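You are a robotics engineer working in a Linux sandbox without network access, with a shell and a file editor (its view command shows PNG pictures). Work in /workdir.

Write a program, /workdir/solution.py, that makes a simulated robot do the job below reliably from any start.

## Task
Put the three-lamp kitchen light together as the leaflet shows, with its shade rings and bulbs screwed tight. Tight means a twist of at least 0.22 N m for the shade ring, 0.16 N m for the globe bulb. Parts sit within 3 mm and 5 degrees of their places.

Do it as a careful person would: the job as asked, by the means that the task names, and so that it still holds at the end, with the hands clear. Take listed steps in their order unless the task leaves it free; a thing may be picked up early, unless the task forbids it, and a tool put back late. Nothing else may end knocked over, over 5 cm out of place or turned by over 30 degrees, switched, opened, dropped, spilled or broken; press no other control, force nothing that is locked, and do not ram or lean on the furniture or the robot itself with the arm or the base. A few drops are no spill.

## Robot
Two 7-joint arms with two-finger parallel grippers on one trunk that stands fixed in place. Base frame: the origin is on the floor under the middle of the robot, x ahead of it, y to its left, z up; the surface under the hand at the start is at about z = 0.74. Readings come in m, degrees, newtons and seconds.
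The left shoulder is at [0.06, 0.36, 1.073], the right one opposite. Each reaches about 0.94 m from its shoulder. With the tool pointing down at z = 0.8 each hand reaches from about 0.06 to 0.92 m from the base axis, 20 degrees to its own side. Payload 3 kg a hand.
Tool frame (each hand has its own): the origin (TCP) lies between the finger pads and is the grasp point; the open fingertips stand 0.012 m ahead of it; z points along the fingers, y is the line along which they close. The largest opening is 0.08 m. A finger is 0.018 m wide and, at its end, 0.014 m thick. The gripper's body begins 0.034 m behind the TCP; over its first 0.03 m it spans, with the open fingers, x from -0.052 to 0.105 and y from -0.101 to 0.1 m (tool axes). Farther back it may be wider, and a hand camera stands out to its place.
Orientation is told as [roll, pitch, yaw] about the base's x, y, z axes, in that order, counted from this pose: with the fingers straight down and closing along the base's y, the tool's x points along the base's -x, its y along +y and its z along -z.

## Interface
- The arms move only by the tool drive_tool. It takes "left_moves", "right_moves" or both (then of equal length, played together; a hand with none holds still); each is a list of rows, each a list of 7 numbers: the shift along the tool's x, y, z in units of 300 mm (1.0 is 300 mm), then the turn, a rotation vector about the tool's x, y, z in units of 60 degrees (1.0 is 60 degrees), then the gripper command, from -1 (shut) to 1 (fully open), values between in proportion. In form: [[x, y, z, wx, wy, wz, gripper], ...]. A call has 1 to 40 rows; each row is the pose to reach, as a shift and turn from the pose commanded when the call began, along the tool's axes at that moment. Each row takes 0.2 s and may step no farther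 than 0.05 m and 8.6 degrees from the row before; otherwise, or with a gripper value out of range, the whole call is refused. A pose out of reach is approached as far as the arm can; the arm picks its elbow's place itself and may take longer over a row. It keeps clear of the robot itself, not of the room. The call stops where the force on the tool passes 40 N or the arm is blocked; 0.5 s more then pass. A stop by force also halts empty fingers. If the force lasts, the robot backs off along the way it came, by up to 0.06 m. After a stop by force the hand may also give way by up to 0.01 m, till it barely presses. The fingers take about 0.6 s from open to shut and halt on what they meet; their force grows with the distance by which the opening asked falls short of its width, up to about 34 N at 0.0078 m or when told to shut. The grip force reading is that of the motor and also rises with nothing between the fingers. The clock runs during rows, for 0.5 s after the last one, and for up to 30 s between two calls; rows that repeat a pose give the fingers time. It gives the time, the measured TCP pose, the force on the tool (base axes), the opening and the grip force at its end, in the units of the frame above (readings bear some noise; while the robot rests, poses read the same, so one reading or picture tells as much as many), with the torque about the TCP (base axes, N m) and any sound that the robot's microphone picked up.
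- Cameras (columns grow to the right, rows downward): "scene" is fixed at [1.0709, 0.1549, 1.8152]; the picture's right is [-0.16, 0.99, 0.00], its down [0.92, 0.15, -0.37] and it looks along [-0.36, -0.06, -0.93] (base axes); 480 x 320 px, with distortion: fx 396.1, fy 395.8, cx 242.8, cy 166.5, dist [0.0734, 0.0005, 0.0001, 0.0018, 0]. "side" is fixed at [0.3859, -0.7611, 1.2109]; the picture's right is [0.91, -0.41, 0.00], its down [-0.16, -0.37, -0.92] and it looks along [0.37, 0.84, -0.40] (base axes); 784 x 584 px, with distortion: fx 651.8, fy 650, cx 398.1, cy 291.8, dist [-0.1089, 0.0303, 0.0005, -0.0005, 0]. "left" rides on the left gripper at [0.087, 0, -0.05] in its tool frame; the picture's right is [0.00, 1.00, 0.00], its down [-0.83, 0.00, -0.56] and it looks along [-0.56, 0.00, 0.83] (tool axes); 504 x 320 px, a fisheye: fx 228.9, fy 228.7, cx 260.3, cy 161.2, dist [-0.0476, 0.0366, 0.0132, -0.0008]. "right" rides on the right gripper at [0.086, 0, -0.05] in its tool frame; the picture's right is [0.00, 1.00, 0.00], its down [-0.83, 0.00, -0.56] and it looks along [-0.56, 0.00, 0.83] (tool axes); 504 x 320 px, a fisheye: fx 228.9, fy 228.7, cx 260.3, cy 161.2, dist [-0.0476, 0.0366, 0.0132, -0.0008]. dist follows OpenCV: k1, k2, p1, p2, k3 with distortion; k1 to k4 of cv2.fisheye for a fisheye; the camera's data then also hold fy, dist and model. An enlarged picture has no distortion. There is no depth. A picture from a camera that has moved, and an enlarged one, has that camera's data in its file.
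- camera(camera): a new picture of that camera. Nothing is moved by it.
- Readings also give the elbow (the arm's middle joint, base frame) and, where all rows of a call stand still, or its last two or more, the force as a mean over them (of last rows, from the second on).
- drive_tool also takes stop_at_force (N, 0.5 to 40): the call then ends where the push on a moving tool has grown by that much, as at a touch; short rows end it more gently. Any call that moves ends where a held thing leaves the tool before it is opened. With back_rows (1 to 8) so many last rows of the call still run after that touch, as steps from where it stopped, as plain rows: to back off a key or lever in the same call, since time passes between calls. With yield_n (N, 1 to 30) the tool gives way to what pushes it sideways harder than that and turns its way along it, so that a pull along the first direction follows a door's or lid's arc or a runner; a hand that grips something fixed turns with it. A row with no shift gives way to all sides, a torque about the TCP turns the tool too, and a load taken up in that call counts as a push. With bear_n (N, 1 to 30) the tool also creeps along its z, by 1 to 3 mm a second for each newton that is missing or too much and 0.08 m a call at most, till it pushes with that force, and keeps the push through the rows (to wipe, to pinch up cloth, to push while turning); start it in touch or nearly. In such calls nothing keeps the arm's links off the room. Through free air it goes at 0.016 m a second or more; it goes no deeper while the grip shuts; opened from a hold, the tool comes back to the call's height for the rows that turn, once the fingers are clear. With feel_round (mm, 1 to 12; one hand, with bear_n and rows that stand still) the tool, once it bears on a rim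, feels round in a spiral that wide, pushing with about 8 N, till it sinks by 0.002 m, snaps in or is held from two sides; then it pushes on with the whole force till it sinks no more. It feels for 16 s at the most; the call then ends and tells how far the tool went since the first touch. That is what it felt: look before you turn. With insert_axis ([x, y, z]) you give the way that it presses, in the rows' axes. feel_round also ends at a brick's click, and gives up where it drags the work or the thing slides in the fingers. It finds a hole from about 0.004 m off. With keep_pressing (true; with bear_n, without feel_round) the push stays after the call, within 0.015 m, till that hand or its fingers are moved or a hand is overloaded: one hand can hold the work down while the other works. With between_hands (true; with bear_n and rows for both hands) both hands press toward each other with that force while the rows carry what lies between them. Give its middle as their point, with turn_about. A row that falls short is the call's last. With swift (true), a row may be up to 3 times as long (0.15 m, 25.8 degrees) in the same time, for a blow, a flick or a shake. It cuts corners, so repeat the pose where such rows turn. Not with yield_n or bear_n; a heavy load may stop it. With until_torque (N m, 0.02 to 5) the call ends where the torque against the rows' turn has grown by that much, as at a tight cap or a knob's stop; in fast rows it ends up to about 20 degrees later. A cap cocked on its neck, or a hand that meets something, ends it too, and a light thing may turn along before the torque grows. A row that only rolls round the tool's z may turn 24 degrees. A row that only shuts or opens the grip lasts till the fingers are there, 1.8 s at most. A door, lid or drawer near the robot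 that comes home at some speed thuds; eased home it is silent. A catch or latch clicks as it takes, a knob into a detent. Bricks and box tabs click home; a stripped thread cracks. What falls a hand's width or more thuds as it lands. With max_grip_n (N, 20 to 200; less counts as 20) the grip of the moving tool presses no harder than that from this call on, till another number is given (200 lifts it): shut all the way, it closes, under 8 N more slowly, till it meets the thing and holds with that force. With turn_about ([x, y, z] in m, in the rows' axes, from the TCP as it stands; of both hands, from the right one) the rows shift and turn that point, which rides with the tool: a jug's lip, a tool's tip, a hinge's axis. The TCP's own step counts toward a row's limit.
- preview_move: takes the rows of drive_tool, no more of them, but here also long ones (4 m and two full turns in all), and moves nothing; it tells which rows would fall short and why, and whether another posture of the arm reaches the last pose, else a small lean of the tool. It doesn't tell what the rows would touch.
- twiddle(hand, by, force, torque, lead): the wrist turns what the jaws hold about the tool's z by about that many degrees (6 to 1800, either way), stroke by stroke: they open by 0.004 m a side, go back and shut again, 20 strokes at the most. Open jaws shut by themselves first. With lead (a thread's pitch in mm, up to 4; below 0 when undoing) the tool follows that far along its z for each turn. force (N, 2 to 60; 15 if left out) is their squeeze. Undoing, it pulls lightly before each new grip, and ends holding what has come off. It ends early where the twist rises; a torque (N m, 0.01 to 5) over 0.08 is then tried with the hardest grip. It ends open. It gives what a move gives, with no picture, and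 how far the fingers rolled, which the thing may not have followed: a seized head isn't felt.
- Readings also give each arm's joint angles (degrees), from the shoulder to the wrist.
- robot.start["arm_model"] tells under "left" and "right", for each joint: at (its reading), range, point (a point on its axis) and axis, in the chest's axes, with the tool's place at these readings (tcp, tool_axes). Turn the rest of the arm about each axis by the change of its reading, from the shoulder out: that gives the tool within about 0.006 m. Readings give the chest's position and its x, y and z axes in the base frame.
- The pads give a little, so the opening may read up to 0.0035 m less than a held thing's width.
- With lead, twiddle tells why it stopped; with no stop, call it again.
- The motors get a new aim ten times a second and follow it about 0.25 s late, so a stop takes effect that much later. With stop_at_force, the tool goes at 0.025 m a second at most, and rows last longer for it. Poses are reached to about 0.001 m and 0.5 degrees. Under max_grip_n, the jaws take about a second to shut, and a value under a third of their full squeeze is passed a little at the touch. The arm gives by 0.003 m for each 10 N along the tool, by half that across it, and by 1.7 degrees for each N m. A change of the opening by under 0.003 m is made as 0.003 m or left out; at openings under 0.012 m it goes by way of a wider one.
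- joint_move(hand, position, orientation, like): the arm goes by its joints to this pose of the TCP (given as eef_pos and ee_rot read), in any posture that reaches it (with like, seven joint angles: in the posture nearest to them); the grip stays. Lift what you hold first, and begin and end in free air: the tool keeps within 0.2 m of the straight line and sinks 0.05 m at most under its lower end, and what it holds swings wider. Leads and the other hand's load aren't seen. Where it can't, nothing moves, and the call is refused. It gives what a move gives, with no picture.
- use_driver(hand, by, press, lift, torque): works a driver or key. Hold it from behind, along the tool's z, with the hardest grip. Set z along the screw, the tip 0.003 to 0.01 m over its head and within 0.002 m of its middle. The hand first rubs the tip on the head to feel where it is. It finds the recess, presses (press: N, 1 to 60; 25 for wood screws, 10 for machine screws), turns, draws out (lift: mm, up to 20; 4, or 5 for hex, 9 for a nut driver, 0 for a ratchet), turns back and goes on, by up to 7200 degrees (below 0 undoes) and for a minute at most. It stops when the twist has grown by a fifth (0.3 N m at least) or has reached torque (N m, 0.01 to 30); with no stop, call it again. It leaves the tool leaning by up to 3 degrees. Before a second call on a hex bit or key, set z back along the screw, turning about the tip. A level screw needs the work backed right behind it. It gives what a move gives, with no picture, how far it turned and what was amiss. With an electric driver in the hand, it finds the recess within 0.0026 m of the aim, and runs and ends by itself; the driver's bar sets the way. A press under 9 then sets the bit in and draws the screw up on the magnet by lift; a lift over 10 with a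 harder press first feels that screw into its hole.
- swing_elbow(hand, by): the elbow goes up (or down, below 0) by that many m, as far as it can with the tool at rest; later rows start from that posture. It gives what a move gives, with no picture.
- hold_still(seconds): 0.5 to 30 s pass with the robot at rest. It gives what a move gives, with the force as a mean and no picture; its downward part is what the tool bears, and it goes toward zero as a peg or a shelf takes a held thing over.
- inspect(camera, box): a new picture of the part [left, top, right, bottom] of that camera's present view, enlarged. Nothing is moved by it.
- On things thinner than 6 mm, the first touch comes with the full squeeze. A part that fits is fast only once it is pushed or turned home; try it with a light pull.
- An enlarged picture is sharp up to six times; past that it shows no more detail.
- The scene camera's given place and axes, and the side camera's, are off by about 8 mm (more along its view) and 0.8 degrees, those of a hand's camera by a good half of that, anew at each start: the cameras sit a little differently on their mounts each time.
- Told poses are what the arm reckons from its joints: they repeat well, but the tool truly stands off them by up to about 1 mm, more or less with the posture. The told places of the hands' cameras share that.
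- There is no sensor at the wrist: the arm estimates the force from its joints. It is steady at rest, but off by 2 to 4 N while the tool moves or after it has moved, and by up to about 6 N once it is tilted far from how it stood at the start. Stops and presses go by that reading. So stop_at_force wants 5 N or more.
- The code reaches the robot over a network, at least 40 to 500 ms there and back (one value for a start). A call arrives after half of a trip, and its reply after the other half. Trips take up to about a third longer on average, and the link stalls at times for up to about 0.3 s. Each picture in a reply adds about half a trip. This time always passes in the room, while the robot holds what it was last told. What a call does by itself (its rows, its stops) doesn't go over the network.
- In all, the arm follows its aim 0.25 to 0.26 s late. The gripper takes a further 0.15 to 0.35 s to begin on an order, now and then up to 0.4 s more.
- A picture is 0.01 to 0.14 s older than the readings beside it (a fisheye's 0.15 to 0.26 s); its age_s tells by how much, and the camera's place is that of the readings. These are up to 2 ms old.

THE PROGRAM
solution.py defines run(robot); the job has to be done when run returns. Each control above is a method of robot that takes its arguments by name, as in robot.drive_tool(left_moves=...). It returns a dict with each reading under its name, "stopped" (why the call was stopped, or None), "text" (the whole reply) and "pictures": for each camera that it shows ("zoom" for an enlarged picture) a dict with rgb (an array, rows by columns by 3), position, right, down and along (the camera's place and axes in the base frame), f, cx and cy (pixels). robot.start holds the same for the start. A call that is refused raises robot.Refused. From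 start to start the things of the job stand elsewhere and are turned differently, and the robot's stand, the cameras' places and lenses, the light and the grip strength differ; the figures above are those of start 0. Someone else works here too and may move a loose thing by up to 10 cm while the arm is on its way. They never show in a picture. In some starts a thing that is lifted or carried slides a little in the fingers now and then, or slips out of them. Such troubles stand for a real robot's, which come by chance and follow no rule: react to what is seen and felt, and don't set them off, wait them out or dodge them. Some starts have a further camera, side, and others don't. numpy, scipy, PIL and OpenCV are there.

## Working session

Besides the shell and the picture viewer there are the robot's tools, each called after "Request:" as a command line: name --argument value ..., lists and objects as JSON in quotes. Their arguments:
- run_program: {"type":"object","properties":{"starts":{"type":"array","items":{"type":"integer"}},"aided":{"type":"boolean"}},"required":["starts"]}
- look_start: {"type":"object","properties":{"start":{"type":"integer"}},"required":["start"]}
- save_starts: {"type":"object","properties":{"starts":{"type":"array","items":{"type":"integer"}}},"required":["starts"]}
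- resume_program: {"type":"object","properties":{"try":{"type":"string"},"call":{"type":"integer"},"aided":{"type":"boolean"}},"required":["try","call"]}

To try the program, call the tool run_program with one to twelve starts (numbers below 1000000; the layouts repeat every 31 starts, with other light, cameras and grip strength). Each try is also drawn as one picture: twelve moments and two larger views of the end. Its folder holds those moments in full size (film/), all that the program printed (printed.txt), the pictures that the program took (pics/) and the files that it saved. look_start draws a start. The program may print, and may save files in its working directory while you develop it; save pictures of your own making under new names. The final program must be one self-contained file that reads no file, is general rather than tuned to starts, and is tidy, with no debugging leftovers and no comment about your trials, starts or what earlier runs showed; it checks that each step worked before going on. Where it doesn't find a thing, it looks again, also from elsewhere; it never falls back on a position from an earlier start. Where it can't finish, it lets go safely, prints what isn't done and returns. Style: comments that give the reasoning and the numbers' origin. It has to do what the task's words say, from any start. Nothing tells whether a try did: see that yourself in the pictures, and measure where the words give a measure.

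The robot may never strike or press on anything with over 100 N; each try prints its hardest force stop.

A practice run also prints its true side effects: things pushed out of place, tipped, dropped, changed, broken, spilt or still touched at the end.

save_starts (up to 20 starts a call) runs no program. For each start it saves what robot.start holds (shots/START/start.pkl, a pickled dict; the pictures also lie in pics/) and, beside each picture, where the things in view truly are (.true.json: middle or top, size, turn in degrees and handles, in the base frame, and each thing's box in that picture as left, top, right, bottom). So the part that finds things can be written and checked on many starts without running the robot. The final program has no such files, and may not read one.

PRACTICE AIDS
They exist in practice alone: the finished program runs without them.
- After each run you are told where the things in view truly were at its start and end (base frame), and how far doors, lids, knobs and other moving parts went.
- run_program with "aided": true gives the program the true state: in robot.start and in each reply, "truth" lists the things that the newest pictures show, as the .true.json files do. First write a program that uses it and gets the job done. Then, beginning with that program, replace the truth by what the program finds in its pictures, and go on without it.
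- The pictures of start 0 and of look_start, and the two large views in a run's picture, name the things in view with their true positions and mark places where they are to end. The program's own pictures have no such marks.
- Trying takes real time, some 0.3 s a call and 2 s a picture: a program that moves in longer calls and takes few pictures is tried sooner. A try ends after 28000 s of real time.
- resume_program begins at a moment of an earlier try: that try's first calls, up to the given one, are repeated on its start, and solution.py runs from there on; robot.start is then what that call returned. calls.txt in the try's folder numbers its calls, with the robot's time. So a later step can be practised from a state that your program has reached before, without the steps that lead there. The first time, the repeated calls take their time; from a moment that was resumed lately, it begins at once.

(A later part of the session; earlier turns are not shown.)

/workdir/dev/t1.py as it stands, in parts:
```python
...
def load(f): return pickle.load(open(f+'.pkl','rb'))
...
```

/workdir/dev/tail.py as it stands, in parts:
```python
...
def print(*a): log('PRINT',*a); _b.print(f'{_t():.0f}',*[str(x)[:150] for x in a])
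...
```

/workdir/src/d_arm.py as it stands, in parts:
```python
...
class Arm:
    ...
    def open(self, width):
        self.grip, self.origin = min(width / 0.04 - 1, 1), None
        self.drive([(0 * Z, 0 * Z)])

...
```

```bash
cd /workdir && for s in 4 5 9; do echo == $s; grep -E "until_torque|> screw|BREAKAWAY" runs/015_start$s/log.txt | sed -e 's/STOP.*twist/STOP/' | awk '/screw.*bulb/{p=1} p' | cut -c1-220; done
```

```text
== 4
 587.5 > screw left bulb 0 -0.011
 592.1   c316 l n15 {'until_torque': 0.32} [834.7 314.6 885.4] [-0.1 0.1 -166.2] j7 -158.6 F [-0.8 1.6 3.6] Tz 0.08 w 45.0 19.8  
 601.7   c320 l n14 {'until_torque': 0.32} [834.4 314.6 882.4] [0.0 0.0 -166.2] j7 -158.8 F [-0.2 0.3 1.5] Tz 0.04 w 47.2 19.5  
 612.1   c324 l n14 {'until_torque': 0.32} [834.5 314.6 879.4] [0.1 0.0 -166.4] j7 -158.9 F [-1.7 1.4 0.5] Tz 0.06 w 46.1 20.2  
 622.1   c328 l n14 {'until_torque': 0.32} [834.7 314.5 877.9] [-0.2 -0.1 -166.4] j7 -158.8 F [-0.3 1.0 1.1] Tz -0.02 w 46.1 19.3  
 632.5   c332 l n14 {'until_torque': 0.32} [834.8 314.7 878.0] [0.0 -0.1 54.3] j7 48.9 F [0.7 -0.6 1.4] Tz -0.05 w 45.0 15.4 STOP stopped in row 4 (left hand): the torque grew by the amount asked; the commanded pose is n
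 638.8   c336 l n15 {'until_torque': 0.32} [834.6 314.5 877.5] [0.0 0.0 90.0] j7 83.3 F [-0.4 0.3 0.1] Tz -0.16 w 46.1 24.6 STOP stopped in row 2 (left hand): the torque grew by the amount asked; the commanded pose is no
 644.5   c340 l n15 {'until_torque': 0.32} [834.8 314.9 877.9] [0.0 0.0 93.9] j7 87.3 F [-0.6 2.4 0.5] Tz -0.01 w 45.0 19.1 STOP stopped in row 2 (left hand): the torque grew by the amount asked; the commanded pose is no
 671.3 > screw left bulb 1 -0.011
 676.4   c358 l n15 {'until_torque': 0.32} [794.5 155.0 884.5] [0.0 0.0 -179.6] j7 -157.2 F [0.0 0.7 1.0] Tz -0.07 w 45.4 20.4  
 686.1   c362 l n14 {'until_torque': 0.32} [794.1 154.9 883.0] [-0.2 0.0 -179.6] j7 -156.6 F [-0.9 0.6 1.5] Tz 0.02 w 46.4 20.2  
 697.2   c367 l n14 {'until_torque': 0.32} [794.2 155.0 879.6] [0.1 0.1 -179.6] j7 -156.9 F [-1.7 0.3 1.7] Tz -0.14 w 45.7 20.1  
 706.8   c371 l n14 {'until_torque': 0.32} [793.8 154.8 877.8] [-0.1 -0.1 180.0] j7 -157.3 F [-3.3 0.4 2.1] Tz 0.06 w 46.1 19.8  
 717.3   c375 l n14 {'until_torque': 0.32} [794.7 155.3 878.3] [0.0 0.0 24.0] j7 32.7 F [0.0 1.1 0.9] Tz -0.04 w 46.1 22.9 STOP stopped in row 4 (left hand): the torque grew by the amount asked; the commanded pose is now
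 723.0   c379 l n15 {'until_torque': 0.32} [794.3 156.5 878.0] [0.1 0.1 83.2] j7 88.6 F [-1.5 2.9 0.2] Tz -0.03 w 46.1 24.0 STOP stopped in row 2 (left hand): the torque grew by the amount asked; the commanded pose is no
 728.2   c383 l n15 {'until_torque': 0.32} [794.2 155.5 877.5] [0.0 0.1 76.6] j7 82.8 F [0.6 0.7 0.5] Tz -0.14 w 46.1 22.0 STOP stopped in row 2 (left hand): the torque grew by the amount asked; the commanded pose is now
 746.7 BREAKAWAY bulb [-0.04 -0.14 -0.19 -0.20 -0.22 -0.15 -0.11 -0.10] 0.00
 746.7 > screw left bulb 1 -0.022
 749.4   c398 l n15 {'until_torque': 0.32} [794.1 155.3 877.7] [0.0 0.1 75.3] j7 81.9 F [0.1 -0.7 -0.1] Tz 0.0 w 45.0 16.0 STOP stopped in row 3 (left hand): the torque grew by the amount asked; the commanded pose is now
 754.8   c402 l n15 {'until_torque': 0.32} [794.0 155.7 878.0] [0.0 0.2 80.6] j7 87.1 F [0.4 -1.2 1.4] Tz 0.08 w 45.4 23.1 STOP stopped in row 2 (left hand): the torque grew by the amount asked; the commanded pose is now
 783.0 > screw right bulb 2 -0.011
 787.5   c419 r n15 {'until_torque': 0.32} [753.3 -5.2 885.7] [0.0 -0.2 -45.0] j7 70.0 F [0.3 -1.6 1.5] Tz -0.11 w 46.1 19.0  
 797.5   c423 r n14 {'until_torque': 0.32} [753.2 -5.0 882.2] [-0.1 -0.1 -45.8] j7 70.4 F [2.3 -0.9 -1.3] Tz -0.07 w 46.1 20.7  
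 807.8   c427 r n14 {'until_torque': 0.32} [753.3 -4.8 880.2] [0.2 0.0 -45.7] j7 70.8 F [1.2 0.0 1.4] Tz 0.0 w 46.4 19.9  
 817.4   c431 r n14 {'until_torque': 0.32} [753.4 -5.2 877.2] [0.0 -0.1 -45.0] j7 69.8 F [0.8 -1.3 0.8] Tz -0.09 w 46.1 20.2  
 828.9   c435 r n14 {'until_torque': 0.32} [753.2 -5.3 878.3] [0.0 0.1 172.0] j7 -135.3 F [0.6 0.3 0.3] Tz -0.08 w 45.4 19.2 STOP stopped in row 4 (right hand): the torque grew by the amount asked; the commanded pose is 
 834.6   c439 r n15 {'until_torque': 0.32} [753.2 -5.6 877.5] [0.2 0.1 -144.9] j7 -176.4 F [1.9 -2.3 2.6] Tz 0.27 w 45.4 30.8 STOP stopped in row 2 (right hand): the torque grew by the amount asked; the commanded pose is
 840.1   c443 r n15 {'until_torque': 0.32} [753.2 -5.5 877.8] [0.1 0.1 -140.0] j7 -181.2 F [2.0 -2.7 -0.1] Tz 0.02 w 44.6 21.8 STOP stopped in row 2 (right hand): the torque grew by the amount asked; the commanded pose i
== 5
 698.6 > screw left bulb 0 -0.011
 704.4   c327 l n15 {'until_torque': 0.32} [831.5 309.5 885.2] [-0.1 0.0 -167.0] j7 -158.0 F [-1.7 -0.3 -1.1] Tz -0.05 w 45.1 17.9  
 716.2   c331 l n14 {'until_torque': 0.32} [831.6 309.8 882.8] [-0.1 0.0 -167.3] j7 -158.5 F [0.6 2.0 -0.5] Tz -0.13 w 46.3 18.4  
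 727.4   c335 l n14 {'until_torque': 0.32} [831.6 309.8 879.9] [-0.1 -0.1 -167.4] j7 -158.6 F [1.5 0.6 0.3] Tz -0.21 w 45.5 17.3  
 738.3   c339 l n14 {'until_torque': 0.32} [831.6 309.7 877.8] [0.0 0.0 -167.8] j7 -159.1 F [-1.0 2.0 0.0] Tz -0.14 w 46.1 18.3  
 748.9   c343 l n14 {'until_torque': 0.32} [831.0 309.7 877.5] [0.2 0.0 37.9] j7 34.0 F [0.3 3.1 -1.2] Tz -0.26 w 46.1 17.6 STOP stopped in row 4 (left hand): the torque grew by the amount asked; the commanded pose is no
 755.7   c347 l n15 {'until_torque': 0.32} [830.8 310.7 878.1] [0.1 -0.2 92.2] j7 85.8 F [0.2 2.5 -0.3] Tz 0.13 w 45.8 30.1 STOP stopped in row 2 (left hand): the torque grew by the amount asked; the commanded pose is no
 761.6   c351 l n15 {'until_torque': 0.32} [831.0 310.2 877.6] [0.1 -0.1 92.6] j7 86.4 F [-0.3 -0.3 0.0] Tz -0.09 w 45.2 30.7 STOP stopped in row 3 (left hand): the torque grew by the amount asked; the commanded pose is 
 791.5 > screw left bulb 1 -0.011
 797.6   c368 l n15 {'until_torque': 0.32} [789.3 149.9 884.6] [-0.1 0.0 -179.9] j7 -156.5 F [0.0 0.7 -0.5] Tz -0.13 w 45.4 18.8  
 808.5   c372 l n14 {'until_torque': 0.32} [789.4 149.7 882.5] [0.1 0.0 179.6] j7 -156.5 F [0.7 0.5 -0.9] Tz -0.19 w 46.5 17.7  
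 820.7   c376 l n14 {'until_torque': 0.32} [789.3 149.8 880.0] [0.0 -0.1 179.5] j7 -156.8 F [0.2 0.9 0.4] Tz -0.13 w 44.9 18.0  
 831.6   c380 l n14 {'until_torque': 0.32} [789.2 149.7 877.6] [0.0 0.1 179.1] j7 -156.7 F [0.0 1.2 -1.8] Tz -0.11 w 46.3 18.0  
 842.7   c384 l n14 {'until_torque': 0.32} [789.1 149.5 878.1] [0.0 -0.2 22.8] j7 32.8 F [0.4 1.9 -1.6] Tz -0.09 w 46.1 19.0 STOP stopped in row 5 (left hand): the torque grew by the amount asked; the commanded pose is n
 849.5   c388 l n15 {'until_torque': 0.32} [789.6 150.8 877.7] [0.1 -0.2 75.0] j7 82.1 F [-1.2 4.6 -0.7] Tz -0.05 w 45.9 28.1 STOP stopped in row 2 (left hand): the torque grew by the amount asked; the commanded pose is 
 855.5   c392 l n15 {'until_torque': 0.32} [789.4 151.1 877.7] [0.1 -0.1 83.1] j7 89.8 F [-0.2 2.8 -0.9] Tz 0.11 w 46.1 28.2 STOP stopped in row 2 (left hand): the torque grew by the amount asked; the commanded pose is n
 876.5 BREAKAWAY bulb [-0.22 -0.22 -0.16 -0.15 -0.12 -0.07 -0.04 -0.06] 0.03
 876.5 > screw left bulb 1 -0.022
 881.2   c408 l n15 {'until_torque': 0.32} [789.0 149.3 877.7] [0.1 -0.1 72.1] j7 80.0 F [-2.1 2.4 -1.2] Tz -0.1 w 45.2 16.1 STOP stopped in row 3 (left hand): the torque grew by the amount asked; the commanded pose is n
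 888.8   c413 l n15 {'until_torque': 0.32} [789.4 149.8 878.1] [0.1 0.0 82.6] j7 89.9 F [0.7 -0.4 -1.5] Tz -0.07 w 45.5 26.7 STOP stopped in row 2 (left hand): the torque grew by the amount asked; the commanded pose is n
 920.8 > screw right bulb 2 -0.011
 926.1   c430 r n15 {'until_torque': 0.32} [746.8 -9.4 884.7] [-0.2 0.0 -44.2] j7 69.1 F [-2.1 -4.1 2.3] Tz -0.05 w 45.6 18.6  
 936.8   c434 r n14 {'until_torque': 0.32} [747.2 -9.5 882.4] [0.0 -0.1 -44.5] j7 69.1 F [1.9 -2.3 1.3] Tz -0.17 w 46.9 20.3  
 947.6   c438 r n14 {'until_torque': 0.32} [747.1 -8.9 880.0] [0.2 -0.1 -44.6] j7 68.9 F [1.4 0.5 1.1] Tz -0.14 w 46.2 18.2  
 959.3   c442 r n14 {'until_torque': 0.32} [747.4 -9.2 877.4] [0.1 0.0 -44.8] j7 68.9 F [1.1 -0.1 1.0] Tz -0.02 w 46.5 18.0  
 971.4   c446 r n14 {'until_torque': 0.32} [747.2 -9.3 877.9] [0.1 -0.2 153.3] j7 -117.3 F [0.5 0.2 1.8] Tz -0.11 w 46.6 18.3 STOP stopped in row 5 (right hand): the torque grew by the amount asked; the commanded pose is
 978.5   c450 r n15 {'until_torque': 0.32} [747.4 -9.0 878.4] [0.0 -0.1 -151.8] j7 -169.4 F [0.2 -1.8 1.2] Tz -0.01 w 44.9 27.5 STOP stopped in row 3 (right hand): the torque grew by the amount asked; the commanded pose 
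 985.6   c455 r n15 {'until_torque': 0.32} [747.3 -9.8 878.0] [-0.1 -0.1 -148.4] j7 -172.7 F [-0.3 1.1 1.8] Tz -0.27 w 46.8 30.6 STOP stopped in row 3 (right hand): the torque grew by the amount asked; the commanded pose
== 9
 703.0 > screw left bulb 0 -0.011
 707.0   c342 l n15 {'until_torque': 0.32} [788.2 350.1 884.3] [-0.2 0.1 -157.8] j7 -153.8 F [-1.0 1.8 2.8] Tz 0.0 w 45.9 23.8  
 717.8   c346 l n14 {'until_torque': 0.32} [788.5 350.1 883.1] [-0.1 0.2 -158.6] j7 -154.2 F [-0.9 2.1 4.7] Tz -0.04 w 46.2 24.0  
 729.3   c351 l n14 {'until_torque': 0.32} [788.8 350.2 880.4] [0.1 0.1 -158.7] j7 -154.8 F [-0.6 0.9 1.3] Tz 0.1 w 45.0 23.8  
 740.7   c355 l n14 {'until_torque': 0.32} [789.2 350.3 878.1] [0.0 0.1 -159.0] j7 -155.1 F [-1.1 2.2 1.4] Tz -0.01 w 46.5 23.2  
 751.0   c359 l n14 {'until_torque': 0.32} [789.4 350.3 877.9] [0.1 -0.1 38.4] j7 26.7 F [-0.9 1.9 2.1] Tz 0.25 w 45.9 21.9 STOP stopped in row 5 (left hand): the torque grew by the amount asked; the commanded pose is no
 757.8   c363 l n15 {'until_torque': 0.32} [789.9 350.1 878.2] [-0.1 0.0 97.0] j7 81.4 F [0.7 -0.2 0.3] Tz 0.08 w 45.6 23.1 STOP stopped in row 3 (left hand): the torque grew by the amount asked; the commanded pose is no
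 763.6   c367 l n15 {'until_torque': 0.32} [790.4 350.4 877.8] [-0.1 0.2 104.4] j7 88.5 F [-0.9 0.4 2.8] Tz 0.09 w 45.9 21.5 STOP stopped in row 2 (left hand): the torque grew by the amount asked; the commanded pose is n
 820.2 > screw left bulb 1 -0.011
 824.1   c395 l n15 {'until_torque': 0.32} [762.2 187.6 885.0] [-0.2 -0.2 -172.1] j7 -153.8 F [-0.1 0.7 2.0] Tz -0.04 w 45.9 23.9  
 835.7   c399 l n14 {'until_torque': 0.32} [762.0 188.0 882.5] [-0.1 0.0 -172.4] j7 -153.5 F [0.8 -1.6 1.7] Tz 0.0 w 46.8 24.0  
 848.1   c403 l n14 {'until_torque': 0.32} [762.3 187.8 880.6] [-0.1 0.1 -172.5] j7 -153.6 F [-0.1 1.1 2.5] Tz 0.08 w 45.3 24.4  
 860.2   c407 l n14 {'until_torque': 0.32} [762.0 187.8 878.1] [-0.2 -0.1 -103.2] j7 -90.6 F [-2.1 0.6 2.5] Tz 0.06 w 46.8 23.3 STOP stopped in row 10 (left hand): the torque grew by the amount asked; the commanded pose 
 870.2   c411 l n14 {'until_torque': 0.32} [762.3 187.4 877.7] [0.2 0.1 -35.4] j7 -27.2 F [0.2 1.6 1.4] Tz -0.22 w 45.9 24.4 STOP stopped in row 7 (left hand): the torque grew by the amount asked; the commanded pose is n
 878.6   c415 l n15 {'until_torque': 0.32} [762.0 188.9 878.2] [0.1 -0.5 86.4] j7 85.7 F [-0.6 5.0 1.6] Tz -0.23 w 45.9 24.2 STOP stopped in row 2 (left hand): the torque grew by the amount asked; the commanded pose is n
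 884.2   c419 l n15 {'until_torque': 0.32} [761.8 188.1 877.9] [-0.1 -0.6 91.1] j7 90.6 F [-2.5 3.2 1.3] Tz 0.08 w 45.9 22.5 STOP stopped in row 2 (left hand): the torque grew by the amount asked; the commanded pose is n
 904.7 BREAKAWAY bulb [-0.21 -0.26 -0.24 -0.18 -0.06 0.03 0.21 0.12] 0.04
 904.7 > screw left bulb 1 -0.022
 907.8   c434 l n15 {'until_torque': 0.32} [761.8 188.3 877.9] [-0.1 -0.7 71.4] j7 72.8 F [-0.9 3.2 1.2] Tz -0.16 w 45.0 21.1 STOP stopped in row 3 (left hand): the torque grew by the amount asked; the commanded pose is 
 913.9   c438 l n15 {'until_torque': 0.32} [761.7 188.9 878.2] [-0.2 -0.6 86.5] j7 87.1 F [-1.1 3.3 1.1] Tz -0.04 w 45.9 21.9 STOP stopped in row 2 (left hand): the torque grew by the amount asked; the commanded pose is 
 947.9 > screw right bulb 2 -0.011
 952.8   c457 r n15 {'until_torque': 0.32} [732.5 25.6 884.8] [-0.2 0.1 -41.8] j7 69.5 F [-0.1 0.6 0.8] Tz -0.02 w 46.8 23.7  
 963.3   c461 r n14 {'until_torque': 0.32} [732.3 26.3 883.4] [0.1 0.2 -42.2] j7 70.4 F [-3.9 -0.6 3.2] Tz -0.09 w 45.6 23.0  
 974.4   c465 r n14 {'until_torque': 0.32} [732.7 26.1 879.2] [0.1 0.1 -41.6] j7 69.4 F [0.0 0.1 0.2] Tz -0.18 w 46.2 23.9  
 984.6   c469 r n14 {'until_torque': 0.32} [732.8 25.8 877.9] [0.1 0.3 -42.5] j7 70.4 F [-0.3 0.4 0.8] Tz -0.15 w 46.5 23.1  
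 995.2   c473 r n14 {'until_torque': 0.32} [732.8 25.8 878.1] [-0.2 -0.4 170.1] j7 -130.3 F [-4.5 -1.6 1.6] Tz 0.01 w 45.9 22.0 STOP stopped in row 4 (right hand): the torque grew by the amount asked; the commanded pose 
1001.7   c477 r n15 {'until_torque': 0.32} [733.5 25.8 877.7] [-0.3 0.1 -142.1] j7 -176.0 F [-0.2 1.6 1.0] Tz -0.15 w 45.0 21.9 STOP stopped in row 2 (right hand): the torque grew by the amount asked; the commanded pose 
1007.4   c481 r n15 {'until_torque': 0.32} [733.6 25.8 877.9] [-0.2 0.0 -137.6] j7 -180.4 F [0.3 0.2 1.7] Tz -0.08 w 45.0 21.2 STOP stopped in row 2 (right hand): the torque grew by the amount asked; the commanded pose i
```

```bash
cd /workdir && python3 - <<'E'
import pickle
D=pickle.load(open('runs/015_start4/dbg.pkl','rb'))
n=max(D['views'])
for t in D['views'][n]['truth']: print(t)
E
grep -A2 "FALSE? shade from" runs/015*/log.txt | head -5; for s in 4 5 9 10 13 14 15 16 20 21 23 27; do grep -A12 "FALSE? shade from" runs/015_start$s/log.txt | grep "fit shade" | head -3 | cut -c1-110; done; tail -5 runs/015_start4/calls.txt | cut -c1-300
```

```text
{'name': 'three-lamp light bar', 'centre': [0.794, 0.155, 0.793], 'size': [0.46, 0.08, 0.105], 'yaw': -104.0, 'tilt': 0, 'foot_top_z': [0.74, 0.845]}
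{'name': 'brass sleeve', 'centre': [0.794, 0.155, 0.811], 'size': [0.048, 0.048, 0.035], 'yaw': -91.0, 'tilt': 0, 'foot_top_z': [0.794, 0.829]}
{'name': 'barn shade', 'centre': [0.794, 0.156, 0.846], 'size': [0.145, 0.145, 0.034], 'yaw': -116.0, 'tilt': 0, 'foot_top_z': [0.829, 0.863]}
{'name': 'brass sleeve', 'centre': [0.835, 0.315, 0.811], 'size': [0.048, 0.048, 0.035], 'yaw': -75.0, 'tilt': 0, 'foot_top_z': [0.794, 0.829]}
{'name': 'barn shade', 'centre': [0.834, 0.315, 0.846], 'size': [0.145, 0.145, 0.034], 'yaw': -90.0, 'tilt': 0, 'foot_top_z': [0.829, 0.863]}
{'name': 'brass sleeve', 'centre': [0.753, -0.004, 0.811], 'size': [0.048, 0.048, 0.035], 'yaw': -101.0, 'tilt': 0, 'foot_top_z': [0.794, 0.829]}
{'name': 'barn shade', 'centre': [0.752, -0.005, 0.846], 'size': [0.145, 0.145, 0.034], 'yaw': -117.0, 'tilt': 0, 'foot_top_z': [0.829, 0.863]}
{'name': 'shade ring', 'centre': [0.835, 0.315, 0.839], 'size': [0.054, 0.054, 0.016], 'yaw': 116.0, 'tilt': 0, 'foot_top_z': [0.831, 0.847]}
{'name': 'globe bulb', 'centre': [0.835, 0.315, 0.862], 'size': [0.047, 0.047, 0.077], 'yaw': -14.0, 'tilt': 0, 'foot_top_z': [0.823, 0.901]}
{'name': 'shade ring', 'centre': [0.794, 0.155, 0.839], 'size': [0.054, 0.054, 0.016], 'yaw': 104.0, 'tilt': 0, 'foot_top_z': [0.831, 0.847]}
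{'name': 'globe bulb', 'centre': [0.794, 0.155, 0.862], 'size': [0.047, 0.047, 0.077], 'yaw': -32.0, 'tilt': 0, 'foot_top_z': [0.823, 0.901]}
{'name': 'shade ring', 'centre': [0.753, -0.005, 0.839], 'size': [0.054, 0.054, 0.016], 'yaw': -30.0, 'tilt': 0, 'foot_top_z': [0.831, 0.847]}
{'name': 'globe bulb', 'centre': [0.753, -0.005, 0.862], 'size': [0.047, 0.047, 0.077], 'yaw': -65.0, 'tilt': 0, 'foot_top_z': [0.823, 0.901]}
{'name': 'bulb holder card', 'centre': [0.6, -0.22, 0.752], 'size': [0.2, 0.064, 0.024], 'yaw': -91.0, 'tilt': 0, 'foot_top_z': [0.74, 0.764]}
{'name': 'leaflet', 'centre': [1.106, 0.09, 0.873], 'size': [0.42, 0.193, 0.265], 'yaw': -99.0, 'tilt': 0, 'foot_top_z': [0.74, 1.005]}
runs/015_start10/log.txt: 224.3 FALSE? shade from above
runs/015_start10/log.txt- 224.3   c127 l n5  [757.5 298.8 939.8] [0.2 0.1 -94.7] j7 -92.6 F [-0.5 -0.3 -1.1] Tz -0.14 w 19.8 0.1  
runs/015_start10/log.txt- 226.2   c128 l n4  [757.6 298.9 940.4] [0.1 -0.3 -1.5] j7 -6.4 F [-0.8 0.8 -0.9] Tz 0.13 w 19.8 0.1  
--
runs/015_start13/log.txt: 256.6 FALSE? shade from above
 276.8  fit shade v154 <genexpr> sup 0.46 d [0.5 -0.4 7.2] ax [-1.3 -0.4] dT[-0.2 -0.5 -1.8] tilt 0
 276.8  fit shade v154 <genexpr> sup 0.62 d [-0.5 -0.1 -0.3] ax [0.2 -0.2] dT[-0.8 -0.1 -0.3] tilt 0
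 276.8  fit shade v154 <genexpr> sup 0.58 d [-0.8 0.4 -8.6] ax [0.5 -1.0] dT[-0.9 0.1 0.4] tilt 0
 339.6  fit shade v167 <genexpr> sup 0.42 d [-0.9 0.2 7.6] ax [-0.3 -0.8] dT[-0.8 -0.6 -1.4] tilt 0
 339.6  fit shade v167 <genexpr> sup 0.58 d [-1.2 0.1 -0.5] ax [-0.0 -0.1] dT[-1.1 -0.6 -0.5] tilt 0
 339.6  fit shade v167 <genexpr> sup 0.53 d [-1.6 -0.3 -8.8] ax [0.5 0.5] dT[-1.3 -0.8 0.2] tilt 0
 331.3  fit shade v169 <genexpr> sup 0.46 d [0.7 -0.3 7.1] ax [-1.6 -0.2] dT[1.4 -1.2 -1.9] tilt 0
 331.3  fit shade v169 <genexpr> sup 0.65 d [-0.6 -0.3 -0.2] ax [-0.0 -0.0] dT[0.5 -1.2 -0.2] tilt 0
 331.3  fit shade v169 <genexpr> sup 0.59 d [-0.7 -0.4 -8.6] ax [0.0 0.3] dT[0.5 -1.2 0.4] tilt 0
 232.1  fit shade v131 <genexpr> sup 0.28 d [-0.3 -0.7 7.6] ax [-1.8 -0.3] dT[-0.6 0.0 -1.4] tilt 0
 232.1  fit shade v131 <genexpr> sup 0.64 d [-0.8 -0.4 -0.1] ax [-0.1 -0.2] dT[-0.7 0.3 -0.1] tilt 0
 232.1  fit shade v131 <genexpr> sup 0.60 d [-0.9 -0.5 -8.8] ax [-0.1 0.2] dT[-0.8 0.3 0.2] tilt 0
 264.3  fit shade v153 <genexpr> sup 0.44 d [0.4 0.1 7.8] ax [-1.2 0.1] dT[0.8 -0.2 -1.2] tilt 0
 264.3  fit shade v153 <genexpr> sup 0.65 d [-0.5 0.1 0.1] ax [0.0 0.1] dT[0.2 -0.2 0.1] tilt 0
 264.3  fit shade v153 <genexpr> sup 0.36 d [-1.1 -0.9 -7.0] ax [0.6 1.8] dT[-0.2 -0.8 2.0] tilt 0
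 283.8  fit shade v154 <genexpr> sup 0.49 d [-0.4 -0.9 8.0] ax [-1.2 0.3] dT[0.1 -1.0 -1.0] tilt 0
 283.8  fit shade v154 <genexpr> sup 0.62 d [-1.3 -0.3 -0.0] ax [-0.1 0.1] dT[-0.5 -0.5 -0.0] tilt 0
 283.8  fit shade v154 <genexpr> sup 0.63 d [-1.3 -0.4 -8.8] ax [-0.2 0.6] dT[-0.4 -0.5 0.2] tilt 0
 293.2  fit shade v158 <genexpr> sup 0.45 d [1.2 -1.4 7.8] ax [-1.5 -0.4] dT[-0.3 -0.8 -1.2] tilt 0
 293.2  fit shade v158 <genexpr> sup 0.58 d [0.1 -1.0 0.2] ax [-0.5 -0.1] dT[-1.2 -0.3 0.2] tilt 0
 293.2  fit shade v158 <genexpr> sup 0.52 d [-0.3 -1.1 -8.4] ax [0.0 -0.2] dT[-1.4 -0.5 0.6] tilt 0
 286.2  fit shade v151 <genexpr> sup 0.44 d [-0.4 -0.2 7.5] ax [-1.3 -0.3] dT[-0.4 -0.4 -1.5] tilt 0
 286.2  fit shade v151 <genexpr> sup 0.62 d [-1.1 -0.2 -0.2] ax [-0.1 -0.2] dT[-0.7 -0.4 -0.2] tilt 0
 286.2  fit shade v151 <genexpr> sup 0.38 d [-1.2 -0.9 -8.2] ax [1.3 -0.1] dT[-0.4 -1.0 0.8] tilt 0
 281.6  fit shade v145 <genexpr> sup 0.47 d [-0.1 -0.4 7.7] ax [-1.5 -0.2] dT[0.8 -1.0 -1.3] tilt 0
 281.6  fit shade v145 <genexpr> sup 0.70 d [-1.1 -0.2 0.0] ax [0.1 -0.0] dT[0.2 -0.8 0.0] tilt 0
 281.6  fit shade v145 <genexpr> sup 0.38 d [-1.1 -0.4 -7.9] ax [1.5 0.1] dT[0.6 -0.9 1.1] tilt 0
 314.6  fit shade v177 <genexpr> sup 0.48 d [-0.7 0.7 7.9] ax [-0.8 -0.2] dT[0.4 0.4 -1.1] tilt 0
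 314.6  fit shade v177 <genexpr> sup 0.64 d [-1.4 0.5 -0.4] ax [0.1 -0.2] dT[-0.0 0.2 -0.4] tilt 0
 314.6  fit shade v177 <genexpr> sup 0.40 d [-1.7 0.4 -8.0] ax [1.7 -0.7] dT[0.1 -0.0 1.0] tilt 0
 267.2  fit shade v151 <genexpr> sup 0.39 d [0.7 0.1 7.2] ax [-1.5 -0.2] dT[0.4 -0.3 -1.8] tilt 0
 267.2  fit shade v151 <genexpr> sup 0.57 d [0.0 0.2 -0.4] ax [0.0 -0.3] dT[0.2 -0.3 -0.4] tilt 0
 267.2  fit shade v151 <genexpr> sup 0.47 d [-0.7 0.1 -8.1] ax [1.0 -0.3] dT[-0.2 -0.3 0.9] tilt 0
 274.4  fit shade v150 <genexpr> sup 0.43 d [0.3 -0.2 7.9] ax [-1.1 -0.4] dT[0.1 -0.2 -1.1] tilt 0
 274.4  fit shade v150 <genexpr> sup 0.60 d [-0.7 0.1 0.2] ax [-0.0 0.0] dT[-0.6 0.2 0.2] tilt 0
 274.4  fit shade v150 <genexpr> sup 0.49 d [-1.0 0.2 -8.2] ax [0.3 -0.3] dT[-0.8 0.2 0.8] tilt 0
445 844.2 s drive_tool
446 844.4 s inspect
447 845.4 s drive_tool
448 847.6 s drive_tool
449 851.7 s drive_tool
```

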